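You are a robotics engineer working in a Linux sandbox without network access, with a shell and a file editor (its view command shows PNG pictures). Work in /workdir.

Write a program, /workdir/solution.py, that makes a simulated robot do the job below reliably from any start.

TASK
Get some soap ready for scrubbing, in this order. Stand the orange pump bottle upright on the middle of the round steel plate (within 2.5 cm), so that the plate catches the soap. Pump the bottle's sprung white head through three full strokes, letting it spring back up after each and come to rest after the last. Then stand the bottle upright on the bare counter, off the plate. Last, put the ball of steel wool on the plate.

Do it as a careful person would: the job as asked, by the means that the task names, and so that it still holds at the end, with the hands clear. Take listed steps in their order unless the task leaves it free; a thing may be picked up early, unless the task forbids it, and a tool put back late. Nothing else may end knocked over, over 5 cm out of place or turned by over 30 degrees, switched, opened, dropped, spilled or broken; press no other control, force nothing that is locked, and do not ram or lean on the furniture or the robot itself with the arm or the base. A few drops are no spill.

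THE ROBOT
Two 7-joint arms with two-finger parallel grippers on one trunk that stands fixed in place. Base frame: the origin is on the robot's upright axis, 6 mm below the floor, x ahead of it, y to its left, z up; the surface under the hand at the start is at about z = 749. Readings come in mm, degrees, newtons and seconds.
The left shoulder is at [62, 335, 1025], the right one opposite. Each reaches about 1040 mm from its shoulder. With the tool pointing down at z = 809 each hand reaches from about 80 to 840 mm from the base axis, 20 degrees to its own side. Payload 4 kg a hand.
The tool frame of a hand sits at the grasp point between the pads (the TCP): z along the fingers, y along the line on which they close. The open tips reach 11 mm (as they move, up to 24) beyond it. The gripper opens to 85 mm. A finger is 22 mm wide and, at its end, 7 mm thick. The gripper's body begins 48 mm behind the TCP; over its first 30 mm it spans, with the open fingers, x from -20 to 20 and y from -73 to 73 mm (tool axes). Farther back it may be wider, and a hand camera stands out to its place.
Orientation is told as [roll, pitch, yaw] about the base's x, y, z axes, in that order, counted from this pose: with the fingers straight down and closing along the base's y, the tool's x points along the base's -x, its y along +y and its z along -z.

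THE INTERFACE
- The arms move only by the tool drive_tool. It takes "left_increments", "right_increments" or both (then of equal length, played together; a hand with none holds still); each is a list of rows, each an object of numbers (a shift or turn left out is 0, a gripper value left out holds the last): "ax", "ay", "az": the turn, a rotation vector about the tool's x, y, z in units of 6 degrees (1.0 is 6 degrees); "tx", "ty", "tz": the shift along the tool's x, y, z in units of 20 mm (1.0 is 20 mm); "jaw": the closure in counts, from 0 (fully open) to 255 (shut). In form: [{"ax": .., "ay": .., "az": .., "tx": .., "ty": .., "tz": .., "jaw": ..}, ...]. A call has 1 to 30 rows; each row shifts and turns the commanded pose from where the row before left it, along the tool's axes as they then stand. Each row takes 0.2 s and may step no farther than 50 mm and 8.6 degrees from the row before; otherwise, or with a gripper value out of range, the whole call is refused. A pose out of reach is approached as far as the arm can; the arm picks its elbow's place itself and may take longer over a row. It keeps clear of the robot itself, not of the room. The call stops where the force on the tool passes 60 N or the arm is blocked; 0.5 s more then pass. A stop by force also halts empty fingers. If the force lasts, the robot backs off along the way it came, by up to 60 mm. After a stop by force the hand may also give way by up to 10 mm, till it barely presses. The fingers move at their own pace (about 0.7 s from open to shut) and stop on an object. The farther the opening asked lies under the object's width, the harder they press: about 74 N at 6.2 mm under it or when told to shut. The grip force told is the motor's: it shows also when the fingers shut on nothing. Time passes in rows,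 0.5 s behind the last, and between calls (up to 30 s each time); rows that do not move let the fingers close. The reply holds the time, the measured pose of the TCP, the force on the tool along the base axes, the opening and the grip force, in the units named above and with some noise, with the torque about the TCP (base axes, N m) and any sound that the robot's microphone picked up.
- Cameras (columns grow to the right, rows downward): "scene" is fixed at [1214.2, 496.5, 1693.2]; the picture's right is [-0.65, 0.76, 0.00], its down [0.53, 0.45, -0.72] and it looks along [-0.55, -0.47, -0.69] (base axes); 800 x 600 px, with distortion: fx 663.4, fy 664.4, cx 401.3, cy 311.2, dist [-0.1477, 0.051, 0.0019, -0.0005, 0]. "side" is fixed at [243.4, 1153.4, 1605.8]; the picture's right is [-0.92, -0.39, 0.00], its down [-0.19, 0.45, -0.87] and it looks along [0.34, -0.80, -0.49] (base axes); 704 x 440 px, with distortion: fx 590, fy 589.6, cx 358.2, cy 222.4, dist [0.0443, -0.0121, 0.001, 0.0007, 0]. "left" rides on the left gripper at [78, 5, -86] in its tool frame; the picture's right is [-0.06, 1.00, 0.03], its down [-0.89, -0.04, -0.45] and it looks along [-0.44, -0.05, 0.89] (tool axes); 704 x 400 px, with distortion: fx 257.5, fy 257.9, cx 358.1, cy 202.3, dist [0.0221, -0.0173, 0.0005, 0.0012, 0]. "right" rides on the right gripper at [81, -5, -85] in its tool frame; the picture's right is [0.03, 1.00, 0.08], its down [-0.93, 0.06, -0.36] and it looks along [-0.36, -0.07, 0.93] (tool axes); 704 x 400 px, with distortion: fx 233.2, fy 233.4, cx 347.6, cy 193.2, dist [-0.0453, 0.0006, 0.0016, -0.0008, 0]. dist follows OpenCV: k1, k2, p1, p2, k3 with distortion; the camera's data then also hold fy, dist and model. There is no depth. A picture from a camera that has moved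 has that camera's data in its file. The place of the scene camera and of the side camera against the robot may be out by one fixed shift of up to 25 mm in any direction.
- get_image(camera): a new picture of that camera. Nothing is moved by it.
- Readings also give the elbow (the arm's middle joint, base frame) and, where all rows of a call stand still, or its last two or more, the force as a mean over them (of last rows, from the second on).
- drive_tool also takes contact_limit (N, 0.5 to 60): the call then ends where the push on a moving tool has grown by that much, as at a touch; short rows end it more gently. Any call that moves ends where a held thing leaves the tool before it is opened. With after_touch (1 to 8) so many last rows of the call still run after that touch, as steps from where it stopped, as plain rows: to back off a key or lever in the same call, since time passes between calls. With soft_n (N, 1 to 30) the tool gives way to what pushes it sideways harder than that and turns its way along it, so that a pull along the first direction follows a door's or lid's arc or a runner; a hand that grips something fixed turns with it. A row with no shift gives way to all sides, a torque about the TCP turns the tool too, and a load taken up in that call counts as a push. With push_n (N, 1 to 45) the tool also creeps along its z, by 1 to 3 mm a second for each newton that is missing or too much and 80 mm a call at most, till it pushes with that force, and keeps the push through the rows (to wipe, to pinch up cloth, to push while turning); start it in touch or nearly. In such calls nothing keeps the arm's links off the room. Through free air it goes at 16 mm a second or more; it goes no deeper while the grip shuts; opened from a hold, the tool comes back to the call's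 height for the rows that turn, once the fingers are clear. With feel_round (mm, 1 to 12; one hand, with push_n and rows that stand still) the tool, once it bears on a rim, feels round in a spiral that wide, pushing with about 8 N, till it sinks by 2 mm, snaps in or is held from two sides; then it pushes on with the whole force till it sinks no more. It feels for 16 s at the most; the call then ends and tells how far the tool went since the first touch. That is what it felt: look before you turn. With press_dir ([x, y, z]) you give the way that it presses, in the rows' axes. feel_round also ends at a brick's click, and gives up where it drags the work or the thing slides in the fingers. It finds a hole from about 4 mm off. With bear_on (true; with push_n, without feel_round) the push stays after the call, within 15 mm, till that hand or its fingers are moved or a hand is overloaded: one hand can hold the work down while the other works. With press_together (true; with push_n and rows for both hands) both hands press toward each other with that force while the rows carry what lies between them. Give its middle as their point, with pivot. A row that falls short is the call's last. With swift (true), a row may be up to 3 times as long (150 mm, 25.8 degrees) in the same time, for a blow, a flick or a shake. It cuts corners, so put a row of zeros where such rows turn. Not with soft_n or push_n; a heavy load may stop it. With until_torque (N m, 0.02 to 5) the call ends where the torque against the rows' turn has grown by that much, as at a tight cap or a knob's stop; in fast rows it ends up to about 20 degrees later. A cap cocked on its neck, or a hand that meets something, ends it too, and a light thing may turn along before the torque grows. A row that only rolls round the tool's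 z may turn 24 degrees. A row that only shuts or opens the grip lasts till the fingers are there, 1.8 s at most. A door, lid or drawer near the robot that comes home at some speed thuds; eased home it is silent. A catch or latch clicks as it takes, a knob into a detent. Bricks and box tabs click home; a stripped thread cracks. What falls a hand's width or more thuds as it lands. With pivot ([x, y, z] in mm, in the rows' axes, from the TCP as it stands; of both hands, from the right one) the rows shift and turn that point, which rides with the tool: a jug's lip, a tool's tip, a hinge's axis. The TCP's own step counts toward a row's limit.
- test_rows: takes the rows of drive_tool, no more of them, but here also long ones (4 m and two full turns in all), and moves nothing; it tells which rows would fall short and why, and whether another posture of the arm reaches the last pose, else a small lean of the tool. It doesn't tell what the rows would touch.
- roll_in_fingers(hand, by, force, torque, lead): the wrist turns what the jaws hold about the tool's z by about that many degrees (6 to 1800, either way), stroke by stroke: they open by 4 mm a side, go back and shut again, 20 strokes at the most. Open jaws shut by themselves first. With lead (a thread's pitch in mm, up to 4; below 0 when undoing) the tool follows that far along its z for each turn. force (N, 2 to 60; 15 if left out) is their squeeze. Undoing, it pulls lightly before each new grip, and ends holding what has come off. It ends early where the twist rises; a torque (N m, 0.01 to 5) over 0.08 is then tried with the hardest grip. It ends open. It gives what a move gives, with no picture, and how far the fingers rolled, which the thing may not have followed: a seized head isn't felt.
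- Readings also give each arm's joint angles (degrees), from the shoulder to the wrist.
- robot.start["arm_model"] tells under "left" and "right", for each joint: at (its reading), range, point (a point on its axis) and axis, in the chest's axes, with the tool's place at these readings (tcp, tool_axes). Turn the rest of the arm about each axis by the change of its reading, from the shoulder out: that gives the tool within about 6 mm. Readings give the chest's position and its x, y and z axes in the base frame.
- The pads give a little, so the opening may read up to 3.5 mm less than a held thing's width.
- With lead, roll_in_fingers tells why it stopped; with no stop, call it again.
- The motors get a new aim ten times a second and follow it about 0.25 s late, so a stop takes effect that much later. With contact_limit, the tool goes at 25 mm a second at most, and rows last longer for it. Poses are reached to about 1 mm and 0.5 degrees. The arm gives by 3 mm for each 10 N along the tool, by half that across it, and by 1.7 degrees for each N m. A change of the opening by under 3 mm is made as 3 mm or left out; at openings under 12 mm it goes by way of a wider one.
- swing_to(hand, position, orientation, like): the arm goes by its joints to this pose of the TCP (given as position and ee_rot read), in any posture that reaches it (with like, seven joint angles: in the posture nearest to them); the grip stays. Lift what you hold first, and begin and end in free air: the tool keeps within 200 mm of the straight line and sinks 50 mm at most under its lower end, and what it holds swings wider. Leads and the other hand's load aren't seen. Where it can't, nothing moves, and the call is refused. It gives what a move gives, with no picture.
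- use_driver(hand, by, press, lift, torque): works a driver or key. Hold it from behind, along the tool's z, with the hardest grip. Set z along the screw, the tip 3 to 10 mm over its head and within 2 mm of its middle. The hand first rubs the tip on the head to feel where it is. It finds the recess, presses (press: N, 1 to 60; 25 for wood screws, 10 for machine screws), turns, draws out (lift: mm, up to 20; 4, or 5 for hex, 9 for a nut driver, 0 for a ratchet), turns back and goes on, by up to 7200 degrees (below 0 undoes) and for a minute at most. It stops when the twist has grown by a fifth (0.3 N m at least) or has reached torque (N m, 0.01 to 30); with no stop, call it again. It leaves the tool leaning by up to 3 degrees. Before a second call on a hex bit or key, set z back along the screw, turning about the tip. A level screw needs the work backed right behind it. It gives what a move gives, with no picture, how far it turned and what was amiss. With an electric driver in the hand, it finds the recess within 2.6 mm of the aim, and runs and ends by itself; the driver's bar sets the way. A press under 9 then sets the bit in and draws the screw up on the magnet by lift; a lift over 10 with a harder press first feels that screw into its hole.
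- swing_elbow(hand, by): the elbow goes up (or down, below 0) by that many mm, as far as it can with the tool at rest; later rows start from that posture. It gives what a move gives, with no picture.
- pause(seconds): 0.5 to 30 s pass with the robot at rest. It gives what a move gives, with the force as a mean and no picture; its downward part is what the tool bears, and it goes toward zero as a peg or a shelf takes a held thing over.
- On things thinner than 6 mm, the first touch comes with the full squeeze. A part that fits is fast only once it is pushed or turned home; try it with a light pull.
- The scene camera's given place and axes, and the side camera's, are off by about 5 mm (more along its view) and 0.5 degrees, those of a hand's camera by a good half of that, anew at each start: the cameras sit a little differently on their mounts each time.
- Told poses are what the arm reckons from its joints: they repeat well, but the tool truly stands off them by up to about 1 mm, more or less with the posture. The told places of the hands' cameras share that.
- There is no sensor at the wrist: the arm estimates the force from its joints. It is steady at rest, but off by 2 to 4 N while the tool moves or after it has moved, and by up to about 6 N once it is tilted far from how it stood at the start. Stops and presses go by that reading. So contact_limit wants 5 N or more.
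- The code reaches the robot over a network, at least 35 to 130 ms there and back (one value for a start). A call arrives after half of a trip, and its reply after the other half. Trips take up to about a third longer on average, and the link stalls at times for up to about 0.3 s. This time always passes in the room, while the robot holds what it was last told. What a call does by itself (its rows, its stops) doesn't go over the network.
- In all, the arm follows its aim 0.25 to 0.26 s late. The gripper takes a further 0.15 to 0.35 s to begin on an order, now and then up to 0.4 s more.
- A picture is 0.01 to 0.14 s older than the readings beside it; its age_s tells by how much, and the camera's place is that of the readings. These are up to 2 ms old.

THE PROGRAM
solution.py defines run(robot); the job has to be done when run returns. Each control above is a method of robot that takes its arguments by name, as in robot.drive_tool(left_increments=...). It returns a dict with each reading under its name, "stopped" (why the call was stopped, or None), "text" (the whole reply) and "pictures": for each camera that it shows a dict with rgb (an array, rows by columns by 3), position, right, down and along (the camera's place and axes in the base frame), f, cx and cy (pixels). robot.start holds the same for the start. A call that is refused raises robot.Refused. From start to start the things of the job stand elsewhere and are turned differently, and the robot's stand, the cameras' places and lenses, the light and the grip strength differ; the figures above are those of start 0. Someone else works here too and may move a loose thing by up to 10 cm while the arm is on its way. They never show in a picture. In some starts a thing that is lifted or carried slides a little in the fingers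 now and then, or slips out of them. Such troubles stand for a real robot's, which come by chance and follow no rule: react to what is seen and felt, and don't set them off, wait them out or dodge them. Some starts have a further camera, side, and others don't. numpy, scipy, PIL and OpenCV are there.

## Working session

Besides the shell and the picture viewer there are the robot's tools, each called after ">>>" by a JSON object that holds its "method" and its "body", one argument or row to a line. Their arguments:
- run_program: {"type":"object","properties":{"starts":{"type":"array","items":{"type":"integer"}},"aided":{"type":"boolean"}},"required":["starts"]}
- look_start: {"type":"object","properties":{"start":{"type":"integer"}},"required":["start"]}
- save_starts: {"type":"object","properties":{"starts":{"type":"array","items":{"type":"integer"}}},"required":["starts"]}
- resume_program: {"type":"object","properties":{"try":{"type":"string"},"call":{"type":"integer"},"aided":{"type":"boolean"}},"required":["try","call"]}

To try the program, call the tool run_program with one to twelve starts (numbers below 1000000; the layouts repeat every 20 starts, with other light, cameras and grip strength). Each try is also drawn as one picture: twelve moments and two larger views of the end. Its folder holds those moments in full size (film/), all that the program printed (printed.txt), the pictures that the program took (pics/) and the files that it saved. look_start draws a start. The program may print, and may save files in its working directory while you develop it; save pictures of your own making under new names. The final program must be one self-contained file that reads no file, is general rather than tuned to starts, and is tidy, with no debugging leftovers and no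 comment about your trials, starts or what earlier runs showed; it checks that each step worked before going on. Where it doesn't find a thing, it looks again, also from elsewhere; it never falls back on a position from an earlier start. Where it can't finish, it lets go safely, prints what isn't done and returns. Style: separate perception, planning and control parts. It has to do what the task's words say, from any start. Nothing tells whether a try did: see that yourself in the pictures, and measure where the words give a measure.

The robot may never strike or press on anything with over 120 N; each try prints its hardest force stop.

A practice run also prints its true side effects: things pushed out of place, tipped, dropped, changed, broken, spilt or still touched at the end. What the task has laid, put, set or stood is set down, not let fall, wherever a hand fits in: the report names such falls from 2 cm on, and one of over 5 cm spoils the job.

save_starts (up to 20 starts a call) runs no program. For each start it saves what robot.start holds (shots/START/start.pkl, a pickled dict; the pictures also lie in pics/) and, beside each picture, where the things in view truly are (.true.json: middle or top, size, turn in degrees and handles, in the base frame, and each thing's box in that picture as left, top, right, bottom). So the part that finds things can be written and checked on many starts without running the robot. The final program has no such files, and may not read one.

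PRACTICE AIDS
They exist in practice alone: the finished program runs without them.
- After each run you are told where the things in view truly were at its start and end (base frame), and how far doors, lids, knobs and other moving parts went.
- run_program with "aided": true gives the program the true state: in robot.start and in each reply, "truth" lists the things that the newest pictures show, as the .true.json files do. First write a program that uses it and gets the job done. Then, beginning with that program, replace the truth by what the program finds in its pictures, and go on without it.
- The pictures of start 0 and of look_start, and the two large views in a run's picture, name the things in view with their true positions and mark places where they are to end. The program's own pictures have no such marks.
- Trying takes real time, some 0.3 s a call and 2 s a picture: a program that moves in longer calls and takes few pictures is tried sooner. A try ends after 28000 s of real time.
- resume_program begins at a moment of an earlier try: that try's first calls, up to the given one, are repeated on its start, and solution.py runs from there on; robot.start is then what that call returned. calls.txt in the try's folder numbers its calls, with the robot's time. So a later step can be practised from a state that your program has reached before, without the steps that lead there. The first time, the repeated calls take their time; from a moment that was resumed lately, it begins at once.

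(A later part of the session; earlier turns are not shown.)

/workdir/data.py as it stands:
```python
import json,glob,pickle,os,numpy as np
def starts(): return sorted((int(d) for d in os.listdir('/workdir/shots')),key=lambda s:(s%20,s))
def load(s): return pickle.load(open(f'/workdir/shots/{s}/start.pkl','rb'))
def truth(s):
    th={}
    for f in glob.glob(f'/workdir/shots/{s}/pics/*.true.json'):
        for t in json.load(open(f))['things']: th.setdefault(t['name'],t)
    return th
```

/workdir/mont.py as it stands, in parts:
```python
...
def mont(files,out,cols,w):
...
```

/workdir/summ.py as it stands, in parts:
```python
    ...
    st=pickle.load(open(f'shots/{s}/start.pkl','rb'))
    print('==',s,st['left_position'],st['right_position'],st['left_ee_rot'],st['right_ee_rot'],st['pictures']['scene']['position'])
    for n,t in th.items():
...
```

```bash
cd /workdir; cat > geo.py <<'E'
import numpy as np, cv2
class View:
    def __init__(s,p):
        s.rgb=np.asarray(p['rgb']); s.o=np.array(p['position'],float)
        A=np.array([p['right'],p['down'],p['along']],float); u,_,vt=np.linalg.svd(A); s.A=u@vt
        s.fx=p['f']; s.fy=p.get('fy',p['f']); s.cx=p['cx']; s.cy=p['cy']; s.d=np.array(p.get('dist',[0]*5),float)
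        s.K=np.array([[s.fx,0,s.cx],[0,s.fy,s.cy],[0,0,1]])
    def project(s,P):
        q=(np.asarray(P,float)-s.o)@s.A.T; z=np.maximum(q[...,2],1e-3); x=q[...,0]/z; y=q[...,1]/z
        r2=x*x+y*y; h,w=s.rgb.shape[:2]; lim=((w/2/s.fx)**2+(h/2/s.fy)**2)*1.2; r2c=np.minimum(r2,lim)
        k1,k2,p1,p2,k3=s.d; g=1+r2c*(k1+r2c*(k2+r2c*k3))
        return np.stack([s.fx*(x*g+2*p1*x*y+p2*(r2+2*x*x))+s.cx,s.fy*(y*g+p1*(r2+2*y*y)+2*p2*x*y)+s.cy],-1)
    def rays(s,uv):
        n=cv2.undistortPointsIter(np.asarray(uv,float).reshape(-1,1,2),s.K,s.d,None,None,(3,40,1e-6)).reshape(-1,2)
        d=np.c_[n,np.ones(len(n))]@s.A; return d/np.linalg.norm(d,axis=1,keepdims=True)
    def warp(s,P):
        uv=s.project(P).astype(np.float32); return cv2.remap(s.rgb,uv[...,0],uv[...,1],cv2.INTER_LINEAR)
E
python3 - <<'E'
from data import *; from geo import *; from mont import mont
ims=[]
for s in range(20):
    t=truth(s); c=t['utility counter']; a=np.radians(c['yaw']); ex=np.array([np.cos(a),np.sin(a),0]); ey=np.array([-np.sin(a),np.cos(a),0]); o=np.array(c['top'])
    u,v=np.meshgrid(np.arange(-650,650,2.),np.arange(-300,350,2.))
    P=o+u[...,None]*ey+v[...,None]*ex
    W=[View(load(k)['pictures'][h]).warp(P).astype(float) for k in (s,s+20,s+5040) for h in('left','right','scene','side')]
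    W=np.array(W); W[W.sum(-1)==0]=np.nan
    im=np.nan_to_num(np.nanmedian(W,0)).astype(np.uint8)[...,::-1].copy()
    cv2.putText(im,str(s),(5,25),0,1,(0,255,255),2)
    ims.append(im)
    sc=c['size'][1]/978
    f=lambda p:[int(round(x)) for x in((np.array(p)-o)@ey/sc,(np.array(p)-o)@ex/sc,p[2]-o[2])]
    tt={**truth(s+20),**truth(s+5040),**t}
    print(s,round(sc,2),int(o[2]),'rob',f([0,0,0])[:2],*[(n.split()[-1],f(tt[n]['centre'])) for n in('hand wash bottle','steel side plate','steel scourer','washing powder box','checked towel','yard door bolt') if n in tt], tt.get('checked towel',{}).get('top_z',o[2])-o[2])
mont(ims,'m1.png',4,480)
E
```

```text
0 1.0 749 rob [524, 547] ('bottle', [395, 117, 60]) ('plate', [159, -60, 7]) ('scourer', [-199, 149, 16]) ('towel', [-251, 560, 284]) ('bolt', [662, -29, 263]) 423.0
1 1.15 767 rob [455, 512] ('bottle', [206, 77, 68]) ('plate', [153, -135, 8]) ('scourer', [-139, -6, 18]) ('bolt', [663, -27, 269]) 0.0
2 1.14 859 rob [461, 474] ('bottle', [143, -67, 68]) ('plate', [30, 78, 8]) ('scourer', [-126, 100, 18]) ('bolt', [662, -35, 303]) 0.0
3 1.14 875 rob [428, 483] ('bottle', [235, -17, 68]) ('plate', [73, 109, 8]) ('scourer', [-121, 161, 18]) ('box', [-71, -109, 131]) ('bolt', [663, -34, 308]) 0.0
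4 1.01 763 rob [499, 526] ('bottle', [121, -61, 61]) ('plate', [78, 119, 8]) ('scourer', [-167, 74, 17]) ('towel', [-251, 561, 298]) ('bolt', [663, -29, 274]) 438.0
5 1.02 692 rob [469, 525] ('bottle', [433, 169, 61]) ('plate', [-11, 108, 7]) ('scourer', [-155, 29, 16]) ('towel', [-254, 560, 255]) ('bolt', [662, -25, 247]) 397.0
6 1.12 813 rob [489, 479] ('bottle', [258, 80, 67]) ('plate', [-2, 120, 8]) ('scourer', [-191, -23, 18]) ('bolt', [663, -29, 292]) 0.0
7 1.05 724 rob [469, 519] ('bottle', [339, 123, 63]) ('plate', [147, -82, 7]) ('scourer', [-14, 134, 17]) ('bolt', [663, -26, 255]) 0.0
8 1.03 762 rob [540, 523] ('bottle', [434, 104, 62]) ('plate', [139, -88, 7]) ('scourer', [-14, 123, 17]) ('bolt', [662, -35, 268]) 0.0
9 1.11 776 rob [457, 462] ('bottle', [197, -159, 66]) ('plate', [72, 133, 8]) ('scourer', [-168, 11, 18]) ('box', [-57, -88, 116]) ('bolt', [663, -30, 272]) 0.0
10 1.13 868 rob [433, 553] ('bottle', [164, 133, 68]) ('plate', [-7, 79, 9]) ('scourer', [-190, -29, 19]) 0.0
11 1.03 715 rob [509, 515] ('bottle', [183, 28, 62]) ('plate', [-16, 37, 7]) ('scourer', [-156, 21, 17]) ('towel', [-253, 559, 267]) ('bolt', [663, -27, 255]) 410.0
12 1.15 770 rob [459, 580] ('bottle', [240, 164, 69]) ('plate', [21, 136, 8]) ('scourer', [-105, 169, 18]) ('bolt', [663, -27, 270]) 0.0
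13 1.03 708 rob [531, 518] ('bottle', [457, 115, 62]) ('plate', [103, 62, 8]) ('scourer', [-101, 47, 17]) ('towel', [-253, 560, 258]) ('bolt', [663, -27, 250]) 401.0
14 1.13 753 rob [449, 482] ('bottle', [247, 140, 67]) ('plate', [39, 101, 8]) ('scourer', [-168, 67, 18]) ('box', [-86, -54, 113]) ('bolt', [662, -36, 265]) 0.0
15 1.0 660 rob [578, 518] ('bottle', [185, -68, 60]) ('plate', [58, 112, 7]) ('scourer', [-161, 150, 16]) ('box', [-95, -40, 101]) ('towel', [-245, 564, 240]) ('bolt', [663, -36, 235]) 379.0
16 1.01 769 rob [550, 584] ('bottle', [238, 39, 61]) ('plate', [81, 16, 8]) ('scourer', [-168, 58, 17]) ('towel', [-246, 566, 296]) ('bolt', [663, -36, 272]) 433.0
17 1.14 771 rob [484, 524] ('bottle', [337, 85, 68]) ('plate', [78, 119, 8]) ('scourer', [-137, 159, 18]) ('bolt', [663, -27, 277]) 0.0
18 1.01 752 rob [496, 584] ('bottle', [205, 144, 60]) ('plate', [116, -52, 7]) ('scourer', [-72, 33, 16]) ('towel', [-253, 560, 288]) ('bolt', [663, -28, 267]) 428.0
19 1.02 697 rob [488, 566] ('bottle', [442, 79, 61]) ('plate', [51, 107, 7]) ('scourer', [-114, -4, 17]) ('towel', [-254, 560, 257]) ('bolt', [663, -25, 248]) 398.0
```

View /workdir/m1.png

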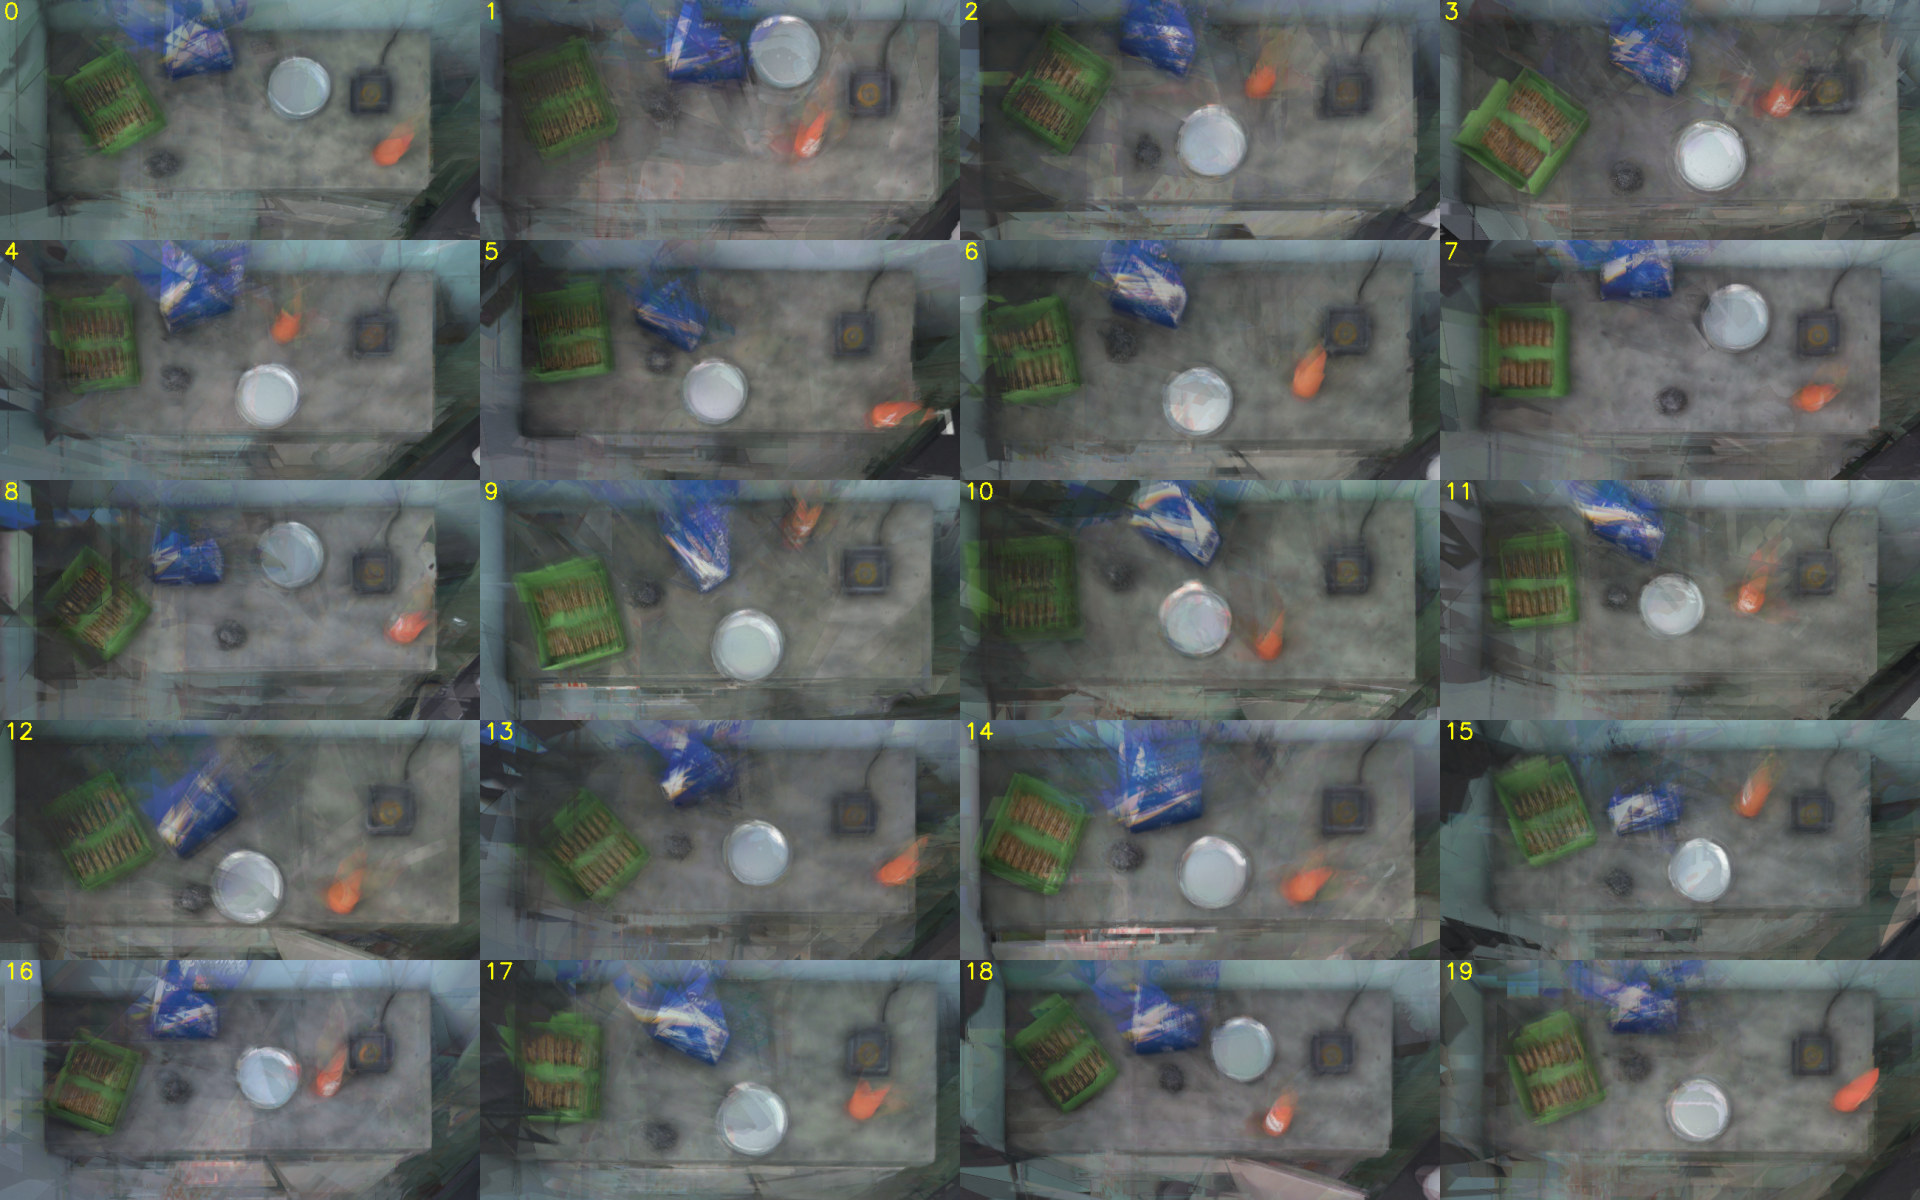

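```bash
cd /workdir; cat > base_exp.py <<'E'
import numpy as np, pickle, time
from scipy.spatial.transform import Rotation as Rot
D=np.diag([-1.,1,-1])
def ori(yaw,tilt=0,az=0):
    a=np.radians(az)
    return Rot.from_rotvec(np.radians(tilt)*np.array([np.sin(a),-np.cos(a),0])).as_matrix()@Rot.from_euler('z',yaw,degrees=True).as_matrix()@D
class B:
    def __init__(s,robot):
        s.r=robot; s.st=dict(robot.start); s.T={}; s.up(robot.start); s.n=0
    def up(s,rep):
        s.st.update({k:v for k,v in rep.items() if k!='pictures'})
        tr=rep.get('truth')
        if tr:
            for t in (tr['things'] if isinstance(tr,dict) else tr): s.T[t['name']]=t
        if rep.get('stopped'): print('STOP',rep['stopped'])
        return rep
    def pose(s,h): return np.array(s.st[h+'_position']),Rot.from_euler('xyz',s.st[h+'_ee_rot'],degrees=True).as_matrix()@D
    def drive(s,h,rows,**k): return s.up(s.r.drive_tool(**{h+'_increments':rows},**k))
    def move(s,h,p,R=None,step=30,jaw=None,**k):
        p0,R0=s.pose(h); R=R0 if R is None else R; p=np.array(p,float)
        rv=Rot.from_matrix(R0.T@R).as_rotvec(); n=int(max(1,np.ceil(np.linalg.norm(p-p0)/step),np.ceil(np.degrees(np.linalg.norm(rv))/8)))
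        rows=[]
        for i in range(n):
            Ri=R0@Rot.from_rotvec(rv*i/n).as_matrix(); t=Ri.T@(p-p0)/n/20; a=np.degrees(rv)/n/6
            rows.append(dict(zip(('tx','ty','tz','ax','ay','az'),map(float,[*t,*a]))))
            if jaw is not None: rows[-1]['jaw']=jaw
        for i in range(0,n,30):
            rep=s.drive(h,rows[i:i+30],**k)
            if rep['stopped']:break
        return rep
    def jaw(s,h,j): return s.drive(h,[{'jaw':j},{},{}])
    def pic(s,c,name=None):
        rep=s.up(s.r.get_image(camera=c)); s.n+=1
        p=dict(rep['pictures'][c]); p['rgb']=np.array(p['rgb'])
        pickle.dump(dict(pic=p,st={k:v for k,v in s.st.items() if k!='pictures'},T=dict(s.T)),open(f'{name or s.n}_{c}.pkl','wb'))
    def show(s,h,tag=''): print(tag,*[s.st[h+'_'+k] for k in('position','ee_rot','force','width','grip_force','joint angles')],s.st['t'])
E
cat base_exp.py > solution.py; cat >> solution.py <<'E'
def run(robot):
    b=B(robot); h='right'
    print(type(robot.start['truth']))
    bo=b.T['hand wash bottle']; c=np.array(bo['centre']); z0,z1=bo['foot_top_z']; pl=np.array(b.T['steel side plate']['centre'])
    R=ori(bo['yaw']+90)
    t=time.time(); rep=b.move(h,[c[0],c[1],z1+150],R); print(time.time()-t,rep['text'],list(rep),type(rep['pictures']),list(rep['pictures']))
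    b.pic(h)
    for j in(50,100,150,200,230,255,100):
        b.jaw(h,j); b.show(h,j)
        if j==255: b.pic(h,'shut'); b.pic('left','shut')
    b.move(h,[c[0],c[1],z1+80],R); b.pic(h)
    b.move(h,[c[0],c[1],z1+14],R,step=10,contact_limit=10); b.show(h); b.pic(h); b.pic('left')
    b.jaw(h,255); b.show(h,'grip'); b.pic(h);b.pic('left'); print(b.T['hand wash bottle'])
    b.move(h,[c[0],c[1],z1+14+45],R,step=15); b.show(h,'lift'); print(b.up(robot.pause(seconds=1))['text'])
    b.move(h,[pl[0],pl[1],z1+14+45],R); b.show(h,'over'); b.pic(h); print(b.T['hand wash bottle'])
    rep=b.move(h,[pl[0],pl[1],z1+10],R,step=3,contact_limit=6); b.show(h,'down'); print(rep['text'])
    b.jaw(h,100); b.move(h,[pl[0],pl[1],z1+90],R); b.jaw(h,255); b.pic(h); print(b.T['hand wash bottle'],b.T['hand wash pump'])
    b.move(h,[pl[0],pl[1],z1+66],R)
    for i in range(22):
        rep=b.drive(h,[{'tz':0.1}]); b.show(h,i); print('   ',b.T['hand wash pump']['now'])
        if abs(b.st[h+'_force'][2])>45 or rep['stopped']: break
    b.pic(h); b.pic('left'); print(b.T['hand wash pump'])
    rep=b.move(h,[pl[0],pl[1],z1+90],R); b.show(h,'up');b.pic(h)
    print(robot.test_rows(right_increments=[{'tx':-5},{'tx':-5}]))
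E
```

```text
(no output)
```

>>> {"method": "run_program", "body": {
  "starts": [0],
  "aided": true
}}

```text
start 0: the program ran to its end; ended at 54 s after 54 calls; force stops 0; side effects: none; picture: runs/004_start0/film.png
truly, at the start (base frame, mm): hand wash bottle middle [387.0, -227.0, 809.0], turned -39.0 degrees; steel side plate middle [681.0, -195.0, 756.0], turned 94.0 degrees; hand wash pump middle [374.0, -243.0, 898.0], slid to -0.0 (shut 0.0, open 15.0); utility counter top [756.0, -43.0, 749.0], turned 133.0 degrees; steel scourer middle [800.0, 202.0, 765.0]; yard door bolt middle [292.0, -516.0, 1012.0], slid to 0.0 (shut 0.0, open 46.0); lantern charging cradle plug middle [596.0, -479.0, 917.0], turned -137.0 degrees; lantern charger wall switch middle [646.0, -425.0, 921.0], turned to -11.0 degrees (shut -11.0, open 11.0); lantern charging cradle middle [525.0, -308.0, 763.0], turned -137.0 degrees; lantern charging cradle cord middle [576.0, -444.0, 792.0]
truly, at the end (base frame, mm): hand wash bottle middle [387.0, -227.0, 809.0], turned -39.0 degrees; steel side plate middle [681.0, -195.0, 756.0], turned 94.0 degrees; hand wash pump middle [374.0, -243.0, 898.0], slid to -0.0 (shut 0.0, open 15.0); utility counter top [756.0, -43.0, 749.0], turned 133.0 degrees; steel scourer middle [800.0, 202.0, 765.0]; lantern charging cradle middle [525.0, -308.0, 763.0], turned -137.0 degrees; lantern charger wall switch middle [646.0, -425.0, 921.0], turned to -11.0 degrees (shut -11.0, open 11.0); lantern charging cradle plug middle [596.0, -479.0, 917.0], turned -137.0 degrees; lantern charging cradle cord middle [576.0, -444.0, 792.0]; yard door bolt middle [308.0, -541.0, 1012.0], slid to 0.0 (shut 0.0, open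 46.0)
truly, parts that move: hand wash pump slides from 0 (shut) to 15 (open) mm: -0 at the start, -0 to -0 on the way, -0 at the end; yard door bolt slides from 0 (shut) to 46 (open) mm: 0 at the start, 0 to 0 on the way, 0 at the end; lantern charger wall switch turns from -11 (shut) to 11 (open) degrees: -11 at the start, -11 to -11 on the way, -11 at the end
] [-8.4, -1.2, 39.0] [1.1, 0.8, -0.5] 0.0 57.9 [-28.1, 33.5, -72.3, 97.4, 41.7, 74.9, 165.5] 49.7
    -0.0
STOP stopped in row 1 (right hand): the arm was blocked (upper arm on something outside); the commanded pose is now the measured one
19 [474.0, -234.7, 991.1] [-8.6, -1.4, 39.4] [0.7, -0.3, -0.3] 0.0 57.8 [-26.8, 31.2, -68.9, 97.7, 39.6, 72.9, 167.6] 51.4
    -0.0
{'name': 'hand wash pump', 'centre': [374.0, -243.0, 898.0], 'moves': 'slides', 'axis': [0.0, 0.0, -1.0], 'now': -0.0, 'shut_open': [0.0, 15.0]}
STOP stopped in row 3 (right hand): the arm was blocked (upper arm on something outside); the commanded pose is now the measured one
up [501.0, -230.2, 990.4] [-8.1, -1.5, 40.9] [1.5, 0.7, -0.8] 0.0 57.9 [-22.9, 32.5, -63.7, 93.0, 38.8, 73.0, 172.2] 53.5
{'stopped': None, 'text': 'every row is in reach', 'every row is in reach': '', 'truth': [{'name': 'hand wash bottle', 'centre': [387.0, -227.0, 809.0], 'size': [65.0, 65.0, 120.0], 'yaw': -39.0, 'tilt': 0, 'foot_top_z': [749.0, 869.0]}, {'name': 'steel side plate', 'centre': [681.0, -195.0, 756.0], 'size': [166.0, 166.0, 14.0], 'yaw': 94.0, 'tilt': 0, 'foot_top_z': [749.0, 763.0]}, {'name': 'hand wash pump', 'centre': [374.0, -243.0, 898.0], 'moves': 'slides', 'axis': [0.0, 0.0, -1.0], 'now': -0.0, 'shut_open': [0.0, 15.0]}, {'name': 'utility counter', 'top': [756.0, -43.0, 749.0], 'size': [387.0, 978.0], 'yaw': 133.0}, {'name': 'steel scourer', 'centre':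 [800.0, 202.0, 765.0], 'corners': [[767.0, 199.0, 770.0], [813.0, 169.0, 768.0], [834.0, 205.0, 770.0], [787.0, 234.0, 768.0]], 'top_z': 781.0}, {'name': 'lantern charging cradle', 'centre': [525.0, -308.0, 763.0], 'size': [100.0, 100.0, 29.0], 'yaw': -137.0, 'tilt': 0, 'foot_top_z': [749.0, 778.0]}, {'name': 'lantern charger wall switch', 'centre': [646.0, -425.0, 921.0], 'moves': 'turns', 'axis': [-0.73, -0.68, 0.0], 'pivot': [647.0, -426.0, 920.0], 'now': -11.0, 'shut_open': [-11.0, 11.0]}, {'name': 'lantern charging cradle plug', 'centre': [596.0, -479.0, 917.0], 'size': [33.0, 37.0, 40.0], 'yaw': -137.0, 'tilt': 90, 'foot_top_z': [898.0, 935.0]}, {'name': 'lantern charging cradle cord', 'centre': [576.0, -444.0, 792.0], 'corners': [[582.0, -476.0, 798.0], [589.0, -472.0, 869.0], [540.0, -365.0, 760.0], [540.0, -365.0, 760.0]], 'top_z': 889.0}, {'name': 'yard door bolt', 'centre': [308.0, -541.0, 1012.0], 'handles': [[302.0, -566.0, 1012.0]], 'moves': 'slides', 'axis': [0.84, 0.54, 0.0], 'now': 0.0, 'shut_open': [0.0, 46.0]}], 'pictures': {}}
```

```bash
cd /workdir; ls runs/004_start0 runs/004_start0/pics; head -c 3500 runs/004_start0/printed.txt; head -c 600 runs/004_start0/calls.txt
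```

```text
runs/004_start0:
10_right.pkl
11_right.pkl
12_left.pkl
13_right.pkl
1_right.pkl
4_right.pkl
5_right.pkl
6_left.pkl
7_right.pkl
8_left.pkl
9_right.pkl
calls.txt
film
film.png
pics
printed.txt
shut_left.pkl
shut_right.pkl
solution.py

runs/004_start0/pics:
000_left.json
000_left.png
000_right.json
000_right.png
000_scene.json
000_scene.png
000_side.json
000_side.png
002_right.json
002_right.png
011_right.json
011_right.png
012_left.json
012_left.png
015_right.json
015_right.png
018_right.json
018_right.png
019_left.json
019_left.png
021_right.json
021_right.png
022_left.json
022_left.png
027_right.json
027_right.png
033_right.json
033_right.png
059_right.json
059_right.png
060_left.json
060_left.png
062_right.json
062_right.png
<class 'list'>
STOP stopped in row 6 (right hand): the arm was blocked (upper arm on something outside); the commanded pose is now the measured one
3.9757285118103027 t: 2.6
left_position: [454.9, 68.6, 1077.3]
left_ee_rot: [-0.1, -0.1, 0.0]
left_force: [-0.9, 1.0, 2.1]
left_wrist_torque: [-0.1, -0.08, -0.02]
left_width: 85.3
left_grip_force: 0.0
left_joint angles: [22.9, 23.5, -16.8, 72.1, 6.6, 85.3, 141.1]
left_elbow: [215.1, 271.1, 1412.0]
right_position: [385.8, -237.0, 1060.1]
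right_ee_rot: [-2.1, -0.2, 33.1]
right_force: [1.3, 1.0, 0.7]
right_wrist_torque: [-0.39, 0.06, -0.07]
right_width: 85.3
right_grip_force: 0.0
right_joint angles: [-45.5, 27.3, -92.1, 98.3, 29.5, 84.0, 162.8]
right_elbow: [182.8, -472.1, 1402.0]
right joints allow a turn about the tool's z of: [360.0, -50.0]
the right upper arm leant on something, up to 77 N
chest position: [0.0, -0.0, 1025.0]
chest axes: [[1.0, 0.0, 0.0], [0.0, 1.0, 0.0], [0.0, 0.0, 1.0]]
hardest press of base, trunk or arm so far: 71 N
stops so far: 1
stopped in row 6 (right hand): the arm was blocked (upper arm on something outside); the commanded pose is now the measured one ['stopped', 'text', 't', 'left_position', 'left_ee_rot', 'left_force', 'left_wrist_torque', 'left_width', 'left_grip_force', 'left_joint angles', 'left_elbow', 'right_position', 'right_ee_rot', 'right_force', 'right_wrist_torque', 'right_width', 'right_grip_force', 'right_joint angles', 'right_elbow', "right joints allow a turn about the tool's z of", 'the right upper arm leant on something, up to 77 N', 'chest position', 'chest axes', 'hardest press of base, trunk or arm so far', 'stops so far', 'stopped in row 6 (right hand)', 'truth', 'pictures'] <class 'dict'> []
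50 [385.9, -237.2, 1060.1] [-2.1, -0.2, 33.1] [1.3, 0.9, 0.6] 68.4 0.1 [-45.5, 27.3, -92.1, 98.3, 29.6, 84.0, 162.7] 4.3
100 [385.9, -237.2, 1060.1] [-2.1, -0.2, 33.1] [1.4, 0.9, 0.6] 52.5 0.1 [-45.5, 27.3, -92.1, 98.3, 29.6, 84.0, 162.7] 5.7
150 [385.9, -237.2, 1060.1] [-2.1, -0.2, 33.1] [1.3, 1.0, 0.7] 35.1 0.1 [-45.5, 27.3, -92.1, 98.3, 29.6, 84.0, 162.7] 7.3
200 [385.9, -237.2, 1060.1] [-2.1, -0.2, 33.1] [1.3, 1.0, 0.6] 18.5 0.0 [-45.5, 27.3, -92.1, 98.3, 29.6, 84.0, 162.7] 9.1
230 [385.9, -237.2, 1060.1] [-2.1, -0.2, 33.1] [1.3, 1.0, 0.6] 8.3 0.1 [-45.5, 27.3, -92.1, 98.3, 29.6, 84.0, 162.7] 10.7
255 [385.9, -237.2, 1060.1] [-2.1, -0.2, 33.1] [1.3, 0.9, 0.6] 0.0 58.9 [-45.5, 27.3, -92.1, 98.3, 29.6, 84.0, 162.7] 12.3
100 [385.9, -237.2, 1060.1] [-2.1, -0.2, 33.1] [1.4, 1.0, 0.7] 51.5 0.1 [-45.5, 27.3, -92.1, 98.3, 29.6, 84.0, 162.7] 14.4
STOP stopped in row 2 (right hand): the arm was blocked (upper arm on something outside); the commanded pose is now the measured one
STOP stopped in row 2 (right hand): the arm was blocked (upper arm on something outside); the commanded pose is now the measured one
 [385.5, -236.7, 1043.5] [-4.2, -0.6, 35.6] [0.7, 0.4, 1.1] 51.5 0.0 [-44.5, 27.6, -92.0, 101.7, 32.2, 81.2, 162.1] 17.6
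grip [385.6, -236.6, 1043.5] [-4.2, -0.6, 35.6] [0.8, 0.3, 1.1] 0.0 58.9 [-44.5, 27.6, -92.0, 101.7, 32.2, 81.2, 162.1] 19.8
{'name': 'hand wash bottle', 'centre': [387.0, -227.0, 809.0], 'size': [65.0, 65.0, 120.0], 'yaw': -39.0, 'tilt': 0, 'foot_top_z': [749.0, 869.0]}
STOP stopped in row 2 (right hand): the arm was blocked (upper arm on something outside); the commanded pose is now the measured one
lift [386.3, -237.2, 1035.6] [-4.1, -0.5, 36.7] [0.5, 0.6, 0.0] 0.0 59.9 [-43.9, 29.7, -93.0, 102.8, 34.2, 81.2, 161.0] 21.1
t: 22.6
left_1 2.6 s drive_tool
2 2.7 s get_image
3 4.3 s drive_tool
4 5.7 s drive_tool
5 7.3 s drive_tool
6 9.1 s drive_tool
7 10.7 s drive_tool
8 12.3 s drive_tool
9 12.4 s get_image
10 12.6 s get_image
11 14.4 s drive_tool
12 15.3 s drive_tool
13 15.4 s get_image
14 17.6 s drive_tool
15 17.7 s get_image
16 17.8 s get_image
17 19.8 s drive_tool
18 19.9 s get_image
19 20.0 s get_image
20 21.1 s drive_tool
21 22.6 s pause
22 24.4 s drive_tool
23 24.5 s get_image
24 27.5 s drive_tool
25 29.3 s drive_tool
26 31.2 s drive_tool
27 33.2 s drive_tool
28 33.3 s get_image
29 34.3 s drive_tool
30 35.1 s drive_tool
```

View /workdir/runs/004_start0/film.png

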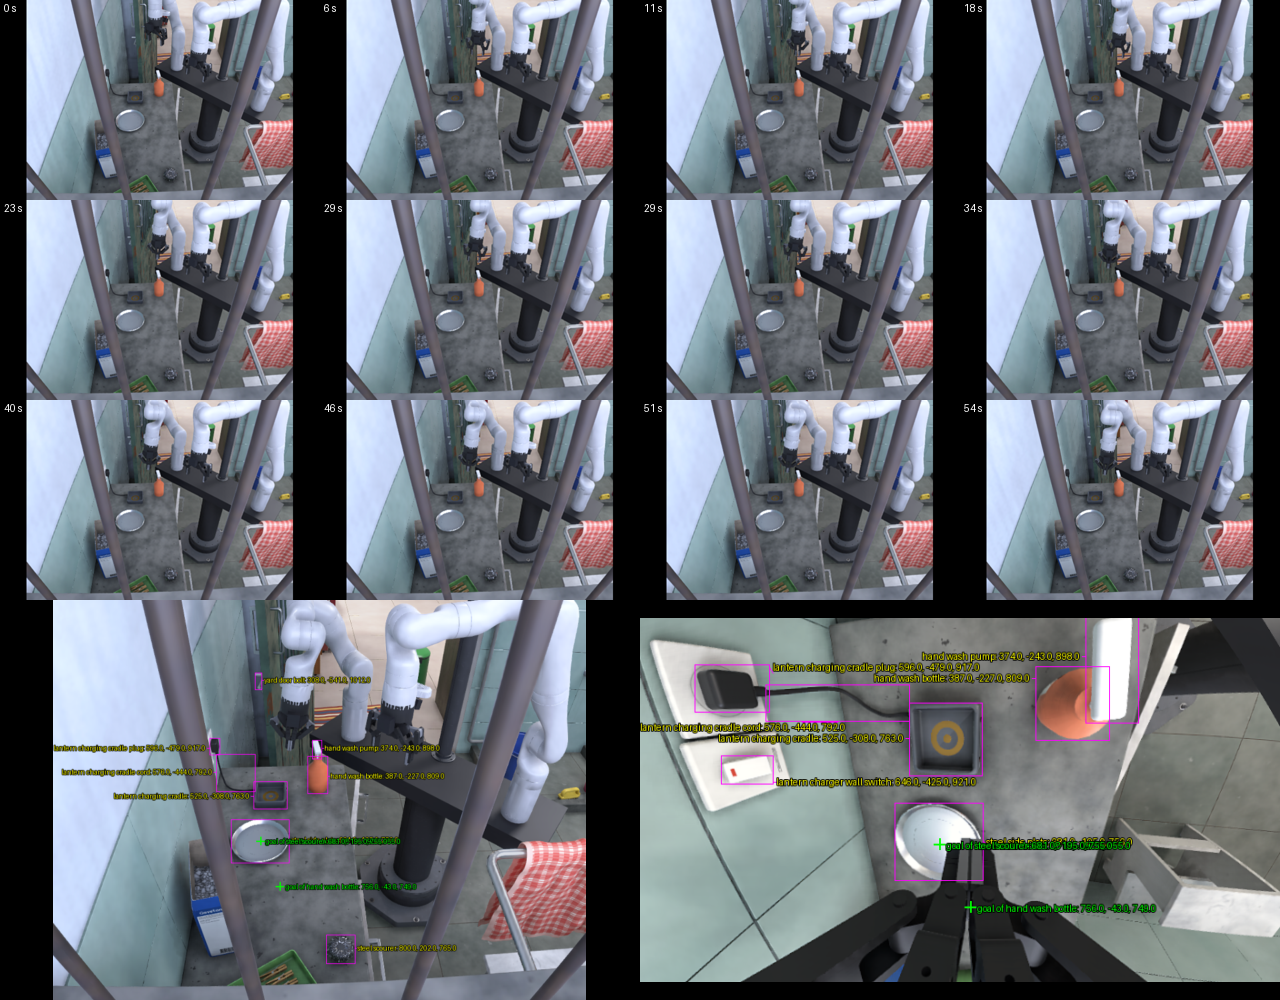

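```bash
cd /workdir; cat > kin.py <<'E'
import numpy as np
from scipy.spatial.transform import Rotation as Rot
class Kin:
    def __init__(s,start,h):
        m=start['arm_model'][h]; C=np.array(start['chest axes'],float).T; o=np.array(start['chest position'],float)
        s.q0=np.radians(m['at']); s.lim=np.radians(m['range']); s.pt=np.array(m['point'])@C.T+o
        ax=np.array(m['axis'])@C.T; s.ax=ax/np.linalg.norm(ax,axis=1,keepdims=True)
        s.tcp=C@m['tcp']+o; s.R=Rot.from_matrix(C@np.array(m['tool_axes']).T).as_matrix()
        s.K=np.cross(np.eye(3)[None],s.ax[:,None]); s.K2=s.K@s.K
    def fk(s,q):
        q=np.atleast_2d(q); n=len(q); R=np.tile(np.eye(3),(n,1,1)); p=np.tile(s.pt[0],(n,1)); P=[];A=[]
        nxt=np.vstack([s.pt[1:],s.tcp])
        for j in range(7):
            P.append(p);A.append(R@s.ax[j]); d=(q[:,j]-s.q0[j])[:,None,None]
            R=R@(np.eye(3)+np.sin(d)*s.K[j]+(1-np.cos(d))*s.K2[j]); p=p+R@(nxt[j]-s.pt[j])
        return p,R@s.R,np.stack(P,1),np.stack(A,1)
    def ik(s,p,R,q,it=30):
        q=np.array(np.atleast_2d(q),float)
        for _ in range(it):
            t,T,P,A=s.fk(q); e=np.c_[(p-t)/1000,0.3*Rot.from_matrix(R@T.transpose(0,2,1)).as_rotvec()]
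            J=np.concatenate([np.cross(A,t[:,None]-P)/1000,0.3*A],2).transpose(0,2,1)
            dq=(J.transpose(0,2,1)@np.linalg.solve(J@J.transpose(0,2,1)+1e-4*np.eye(6),e[...,None]))[...,0]
            q+=dq/np.maximum(1,np.abs(dq).max(1,keepdims=True)/0.3)
        return q,np.linalg.norm(e,axis=1)*1000
E
cat base_exp.py kin.py > solution.py; cat >> solution.py <<'E'
def run(robot):
    np.set_printoptions(precision=1,suppress=True,linewidth=200)
    b=B(robot); K={h:Kin(robot.start,h) for h in('left','right')}; log=[]
    Q=lambda h:np.radians(b.st[h+'_joint angles'])
    def swing(h,q):
        p,R,_,_=K[h].fk(q); t=b.st['t']; tt=time.time()
        try:
            rep=b.up(robot.swing_to(hand=h,position=p[0].tolist(),orientation=Rot.from_matrix(R[0]@D).as_euler('xyz',degrees=True).tolist(),like=np.degrees(q).tolist()))
            print('swing',np.degrees(q),'err',np.degrees(Q(h)-q),b.pose(h)[0]-p[0],round(b.st['t']-t,1),round(time.time()-tt,1),rep['text'].split('\n')[19:])
        except robot.Refused as e: print('refused',e)
    def line(h,p,R):
        p0,R0=b.pose(h); q=Q(h); q0=q; rv=Rot.from_matrix(R0.T@R).as_rotvec()
        for f in np.linspace(0,1,20): q=K[h].ik(p0+f*(np.array(p)-p0),R0@Rot.from_rotvec(rv*f).as_matrix(),q,4)[0][0]
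        b.move(h,p,R); log.append((h,q0,Q(h),p0,R0,p,R))
        print('line',np.degrees(Q(h)),'vs minnorm',np.degrees(Q(h)-q),'elbow',np.array(b.st[h+'_elbow'])-K[h].fk(q)[2][0,3],'poserr',b.pose(h)[0]-p,'fkerr',K[h].fk(Q(h))[0][0]-b.pose(h)[0])
    h='right'
    q=K[h].ik(np.array([400,-200,1100]),ori(-60),np.radians([20,20,0,80,0,80,100]))[0][0]; swing(h,q)
    line(h,[387,-227,1000],ori(-129)); line(h,[680,-195,1000],ori(-129,20,10));line(h,[680,-195,900],ori(-90,20,10)); line(h,[400,-250,1050],ori(-90))
    h='left'
    q=K[h].ik(np.array([500,150,1100]),ori(90),np.radians([20,20,0,80,0,80,50]))[0][0]; swing(h,q)
    line(h,[600,100,1000],ori(150));line(h,[700,50,950],ori(150,45,-30)); line(h,[560,-50,950],ori(130,70,-50)); line(h,[750,200,950],ori(170,70,-10));line(h,[500,150,1100],ori(90)); line(h,[500,150,1100],ori(0));line(h,[500,150,1100],ori(90))
    rep=b.up(robot.swing_elbow(hand=h,by=-40)); print(np.degrees(Q(h)),b.st['left_elbow'],rep['text'].split('\n')[19:])
    line(h,[500,150,1000],ori(90))
    rep=b.up(robot.swing_elbow(hand=h,by=200)); print(np.degrees(Q(h)),b.st['left_elbow'],rep['text'].split('\n')[19:])
    line(h,[450,30,1130],ori(80,70,-100))
    for y in(-90,-135,-180,-225,-270):
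        line('right',[400,-250,980],ori(y)); b.pic('left',f'g{-y}')
    b.jaw('right',255); b.pic('left','s270'); line('right',[400,-250,980],ori(-180)); b.pic('left','s180')
    pickle.dump(log,open('log.pkl','wb'))
E
```

```text
(no output)
```

>>> {"method": "run_program", "body": {
  "starts": [0],
  "aided": true
}}

```text
start 0: the program ran to its end; ended at 61 s after 31 calls; force stops 0; side effects: none; picture: runs/005_start0/film.png
truly, at the start (base frame, mm): hand wash bottle middle [387.0, -227.0, 809.0], turned -39.0 degrees; steel side plate middle [681.0, -195.0, 756.0], turned 94.0 degrees; hand wash pump middle [374.0, -243.0, 898.0], slid to -0.0 (shut 0.0, open 15.0); utility counter top [756.0, -43.0, 749.0], turned 133.0 degrees; steel scourer middle [800.0, 202.0, 765.0]; yard door bolt middle [292.0, -516.0, 1012.0], slid to 0.0 (shut 0.0, open 46.0); lantern charging cradle plug middle [596.0, -479.0, 917.0], turned -137.0 degrees; lantern charger wall switch middle [646.0, -425.0, 921.0], turned to -11.0 degrees (shut -11.0, open 11.0); lantern charging cradle middle [525.0, -308.0, 763.0], turned -137.0 degrees; lantern charging cradle cord middle [576.0, -444.0, 792.0]
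truly, at the end (base frame, mm): hand wash bottle middle [387.0, -227.0, 809.0], turned -39.0 degrees; steel side plate middle [681.0, -195.0, 756.0], turned 94.0 degrees; hand wash pump middle [374.0, -243.0, 898.0], slid to -0.0 (shut 0.0, open 15.0); utility counter top [756.0, -43.0, 749.0], turned 133.0 degrees; steel scourer middle [800.0, 202.0, 765.0]; lantern charging cradle middle [525.0, -308.0, 763.0], turned -137.0 degrees; yard door bolt middle [292.0, -516.0, 1012.0], slid to 0.0 (shut 0.0, open 46.0); lantern charging cradle plug middle [596.0, -479.0, 917.0], turned -137.0 degrees; lantern charger wall switch middle [646.0, -425.0, 921.0], turned to -11.0 degrees (shut -11.0, open 11.0); lantern charging cradle cord middle [576.0, -444.0, 792.0]
truly, parts that move: hand wash pump slides from 0 (shut) to 15 (open) mm: -0 at the start, -0 to -0 on the way, -0 at the end; yard door bolt slides from 0 (shut) to 46 (open) mm: 0 at the start, 0 to 0 on the way, 0 at the end; lantern charger wall switch turns from -11 (shut) to 11 (open) degrees: -11 at the start, -11 to -11 on the way, -11 at the end
 94.5 -17.1   6.5  26.5] vs minnorm [-0.1  0.   0.  -0.3  0.4  0.5 -0.2] elbow [ 0.   0.3 -0.6] poserr [0.2 0.4 0.2] fkerr [ 0.1  0.2 -0.2]
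line [ -5.7  49.7 -47.  124.    7.4 -45.   33.5] vs minnorm [-0.6  0.7 -1.1  0.  -0.6 -0.3  1.3] elbow [ 2.5  3.8 -3.7] poserr [0.  0.  0.3] fkerr [-0.  -0.7  0.2]
line [-12.5  47.8 -34.8 112.5 -13.9 -48.1  32.2] vs minnorm [-0.   0.1  0.  -0.2  0.3  0.2 -0.3] elbow [-0.1 -0.1 -0.9] poserr [ 0.9 -0.6 -0.3] fkerr [-0.2 -0.2 -0.1]
line [  7.3  24.5 -25.7  67.9  10.8  89.8  58.7] vs minnorm [ 4.1 -1.3  6.9  0.5 -2.7 -0.7  1.7] elbow [ -8.8 -12.4   3.5] poserr [-1.1 -0.9 -0.3] fkerr [-0.4 -0.4 -0.2]
line [ -3.4  28.6 -45.7  67.1  19.7  91.7 142.2] vs minnorm [-0.1  0.   0.1 -0.  -0.4 -0.3  0.3] elbow [ 0.3  0.4 -0.6] poserr [ 0.3 -1.  -0.4] fkerr [ 0.2 -0.1  0.3]
line [  7.3  24.8 -25.1  67.3  10.2  90.1  59.8] vs minnorm [ 0.3  0.2  0.3 -0.3 -0.1  0.2  0.2] elbow [ 0.8 -0.7 -0.6] poserr [ 0.3  0.1 -0.4] fkerr [ 0.4 -0.7  0.1]
[-11.   36.1 -68.   66.6  33.2  96.9  42.2] [297.2, 386.1, 1368.0] []
line [-13.5  40.3 -66.8  81.6  37.   82.2  36.5] vs minnorm [ 0.1  0.4 -0.6 -0.2  0.6  0.6 -0.8] elbow [ 2.4 -0.2 -1.6] poserr [ 0.1  0.1 -0.2] fkerr [-0.   0.1 -0. ]
[17.  25.2 -8.  83.   3.8 72.1 64.4] [232.0, 283.1, 1406.1] ['chest axes: [[1.0, 0.0, 0.0], [0.0, 1.0, 0.0], [0.0, 0.0, 1.0]]']
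line [-18.8  27.9 -29.7  97.4 -59.8  74.4 118.3] vs minnorm [-0.7 -0.1 -1.   0.   0.4 -0.5 -0.2] elbow [-1.2  2.  -0.1] poserr [0.  0.4 0.5] fkerr [0.2 0.3 0.2]
line [  7.7  10.1  -6.3 108.4   1.2  61.6  75.2] vs minnorm [-0.1 -0.1 -0.2  0.1 -0.   0.1 -0.4] elbow [-1.  -0.9 -0.1] poserr [-0.5  0.3  0. ] fkerr [-0.7  0.1  0.2]
line [ 12.2  10.1  -1.  108.3   0.1  61.7  31.8] vs minnorm [-0.2  0.1 -0.3 -0.2 -0.   0.2 -0.1] elbow [ 0.6 -0.6 -0.5] poserr [ 0.1  0.6 -0.3] fkerr [-0.1  0.2  0.5]
line [ 16.7   9.8   4.2 108.5  -0.6  61.7 -12. ] vs minnorm [-0.2 -0.1 -0.4 -0.1  0.3  0.2 -0. ] elbow [-1.   0.1 -0.5] poserr [-0.2 -0.6  0.9] fkerr [0.3 0.3 0.1]
line [ 21.    9.7   9.4 109.   -1.8  61.1 -56. ] vs minnorm [-0.3 -0.1 -0.3  0.2  0.1 -0.5 -0.2] elbow [-0.8 -0.6 -0.3] poserr [ 0.6 -0.2 -0.2] fkerr [ 0.1  0.1 -0.3]
line [ 25.5   9.8  14.6 109.   -3.   61.6 -99.5] vs minnorm [-0.2 -0.  -0.3  0.1 -0.1  0.   0.2] elbow [-0.6 -0.7 -0.3] poserr [-0.7  0.2 -0.2] fkerr [-0.1  0.8 -0.1]
line [ 15.4   9.7   3.  108.9  -0.8  61.2 -12. ] vs minnorm [-0.6 -0.2 -0.5  0.3 -0.1 -0.3  0.2] elbow [-1.4 -1.  -0.5] poserr [-0.6 -0.4 -0.8] fkerr [-0.   0.3  0.5]
```

```bash
cd /workdir; head -c 3000 runs/005_start0/printed.txt
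```

```text
swing [20.2  7.  -0.5 89.   0.1 84.  99.2] err [-1.4  0.2 -1.6 -0.2  0.1  0.2 -0.2] [ 0.2 -0.1 -0.1] 4.6 7.1 []
line [ 20.8   7.8   3.7 107.1  -0.2  65.1  33.8] vs minnorm [-0.6  0.  -1.  -0.   0.5 -0.  -0.8] elbow [ 0.5 -0.9  0.3] poserr [ 0.4 -0.1 -0.1] fkerr [-0.3  0.3  0. ]
line [15.6 32.6  5.5 73.5 -3.6 54.1 41.3] vs minnorm [ 0.   0.   0.3 -0.3 -0.8  0.4  0.7] elbow [-0.1  0.5 -0.2] poserr [0.4 0.5 1.2] fkerr [-0.4  1.   0.1]
line [10.  38.5 -4.4 83.1  5.9 38.6 73.4] vs minnorm [-0.4  0.  -0.7  0.   0.6 -0.  -0.1] elbow [ 0.1 -1.9  0.1] poserr [0.1 0.6 0.3] fkerr [-0.2 -0.2 -0.5]
line [ 7.9  6.3 -6.1 99.4  0.7 74.1 75.5] vs minnorm [ 1.2 -0.3  1.   0.5 -0.1 -0.5 -0.5] elbow [-1.8  0.9  0.1] poserr [-1.3  2.  -1.1] fkerr [ 0.2 -0.3  0. ]
swing [19.6 22.7 -4.  68.1  1.6 89.3 66.6] err [ 0.5 -0.1  0.7  0.1 -0.4 -0.1  0.4] [-0.3  0.2 -0.1] 4.5 5.9 []
line [27.  40.7  8.9 55.7 -5.8 83.9 10.3] vs minnorm [-0.2  0.  -0.8 -0.1  0.5 -0.  -0.5] elbow [ 1.1  1.2 -0.2] poserr [ 0.1 -0.3  0.1] fkerr [ 0.  -1.   0.1]
line [ 14.6  35.4  -9.1  94.5 -17.1   6.5  26.5] vs minnorm [-0.1  0.   0.  -0.3  0.4  0.5 -0.2] elbow [ 0.   0.3 -0.6] poserr [0.2 0.4 0.2] fkerr [ 0.1  0.2 -0.2]
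line [ -5.7  49.7 -47.  124.    7.4 -45.   33.5] vs minnorm [-0.6  0.7 -1.1  0.  -0.6 -0.3  1.3] elbow [ 2.5  3.8 -3.7] poserr [0.  0.  0.3] fkerr [-0.  -0.7  0.2]
line [-12.5  47.8 -34.8 112.5 -13.9 -48.1  32.2] vs minnorm [-0.   0.1  0.  -0.2  0.3  0.2 -0.3] elbow [-0.1 -0.1 -0.9] poserr [ 0.9 -0.6 -0.3] fkerr [-0.2 -0.2 -0.1]
line [  7.3  24.5 -25.7  67.9  10.8  89.8  58.7] vs minnorm [ 4.1 -1.3  6.9  0.5 -2.7 -0.7  1.7] elbow [ -8.8 -12.4   3.5] poserr [-1.1 -0.9 -0.3] fkerr [-0.4 -0.4 -0.2]
line [ -3.4  28.6 -45.7  67.1  19.7  91.7 142.2] vs minnorm [-0.1  0.   0.1 -0.  -0.4 -0.3  0.3] elbow [ 0.3  0.4 -0.6] poserr [ 0.3 -1.  -0.4] fkerr [ 0.2 -0.1  0.3]
line [  7.3  24.8 -25.1  67.3  10.2  90.1  59.8] vs minnorm [ 0.3  0.2  0.3 -0.3 -0.1  0.2  0.2] elbow [ 0.8 -0.7 -0.6] poserr [ 0.3  0.1 -0.4] fkerr [ 0.4 -0.7  0.1]
[-11.   36.1 -68.   66.6  33.2  96.9  42.2] [297.2, 386.1, 1368.0] []
line [-13.5  40.3 -66.8  81.6  37.   82.2  36.5] vs minnorm [ 0.1  0.4 -0.6 -0.2  0.6  0.6 -0.8] elbow [ 2.4 -0.2 -1.6] poserr [ 0.1  0.1 -0.2] fkerr [-0.   0.1 -0. ]
[17.  25.2 -8.  83.   3.8 72.1 64.4] [232.0, 283.1, 1406.1] ['chest axes: [[1.0, 0.0, 0.0], [0.0, 1.0, 0.0], [0.0, 0.0, 1.0]]']
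line [-18.8  27.9 -29.7  97.4 -59.8  74.4 118.3] vs minnorm [-0.7 -0.1 -1.   0.   0.4 -0.5 -0.2] elbow [-1.2  2.  -0.1] poserr [0.  0.4 0.5] fkerr [0.2 0.3 0.2]
line [  7.7  10.1  -6.3 108.4   1.2  61.6  75.2] vs minnorm [-0.1 -0.1 -0.2  0.1 -0.   0.1 -0.4] elbow [-1.  -0.9 -0.1] poserr [-0.5  0.3  0. ] fkerr [-0.7  0.1  0.2]
line [ 12.2  10.1  -1.  108.3   0.1  61.7  31.8] vs minnorm [-0.2  0.1 -0.3 -0.2 -0.   0.2 -0.1] elbow [ 0.6 -0.6 -0.5] poserr [ 0.1  0.6 -0.3] fkerr [-0.1  0.2  0.5]
line [ 16.7   9.8   4.2 108.5  -0.6  61.7 -12. ] vs minnorm [-0.2 -0.1 -0.4 -0.1  0.3  0.2 -0. ] elbow [-1.   0.1 -0
```

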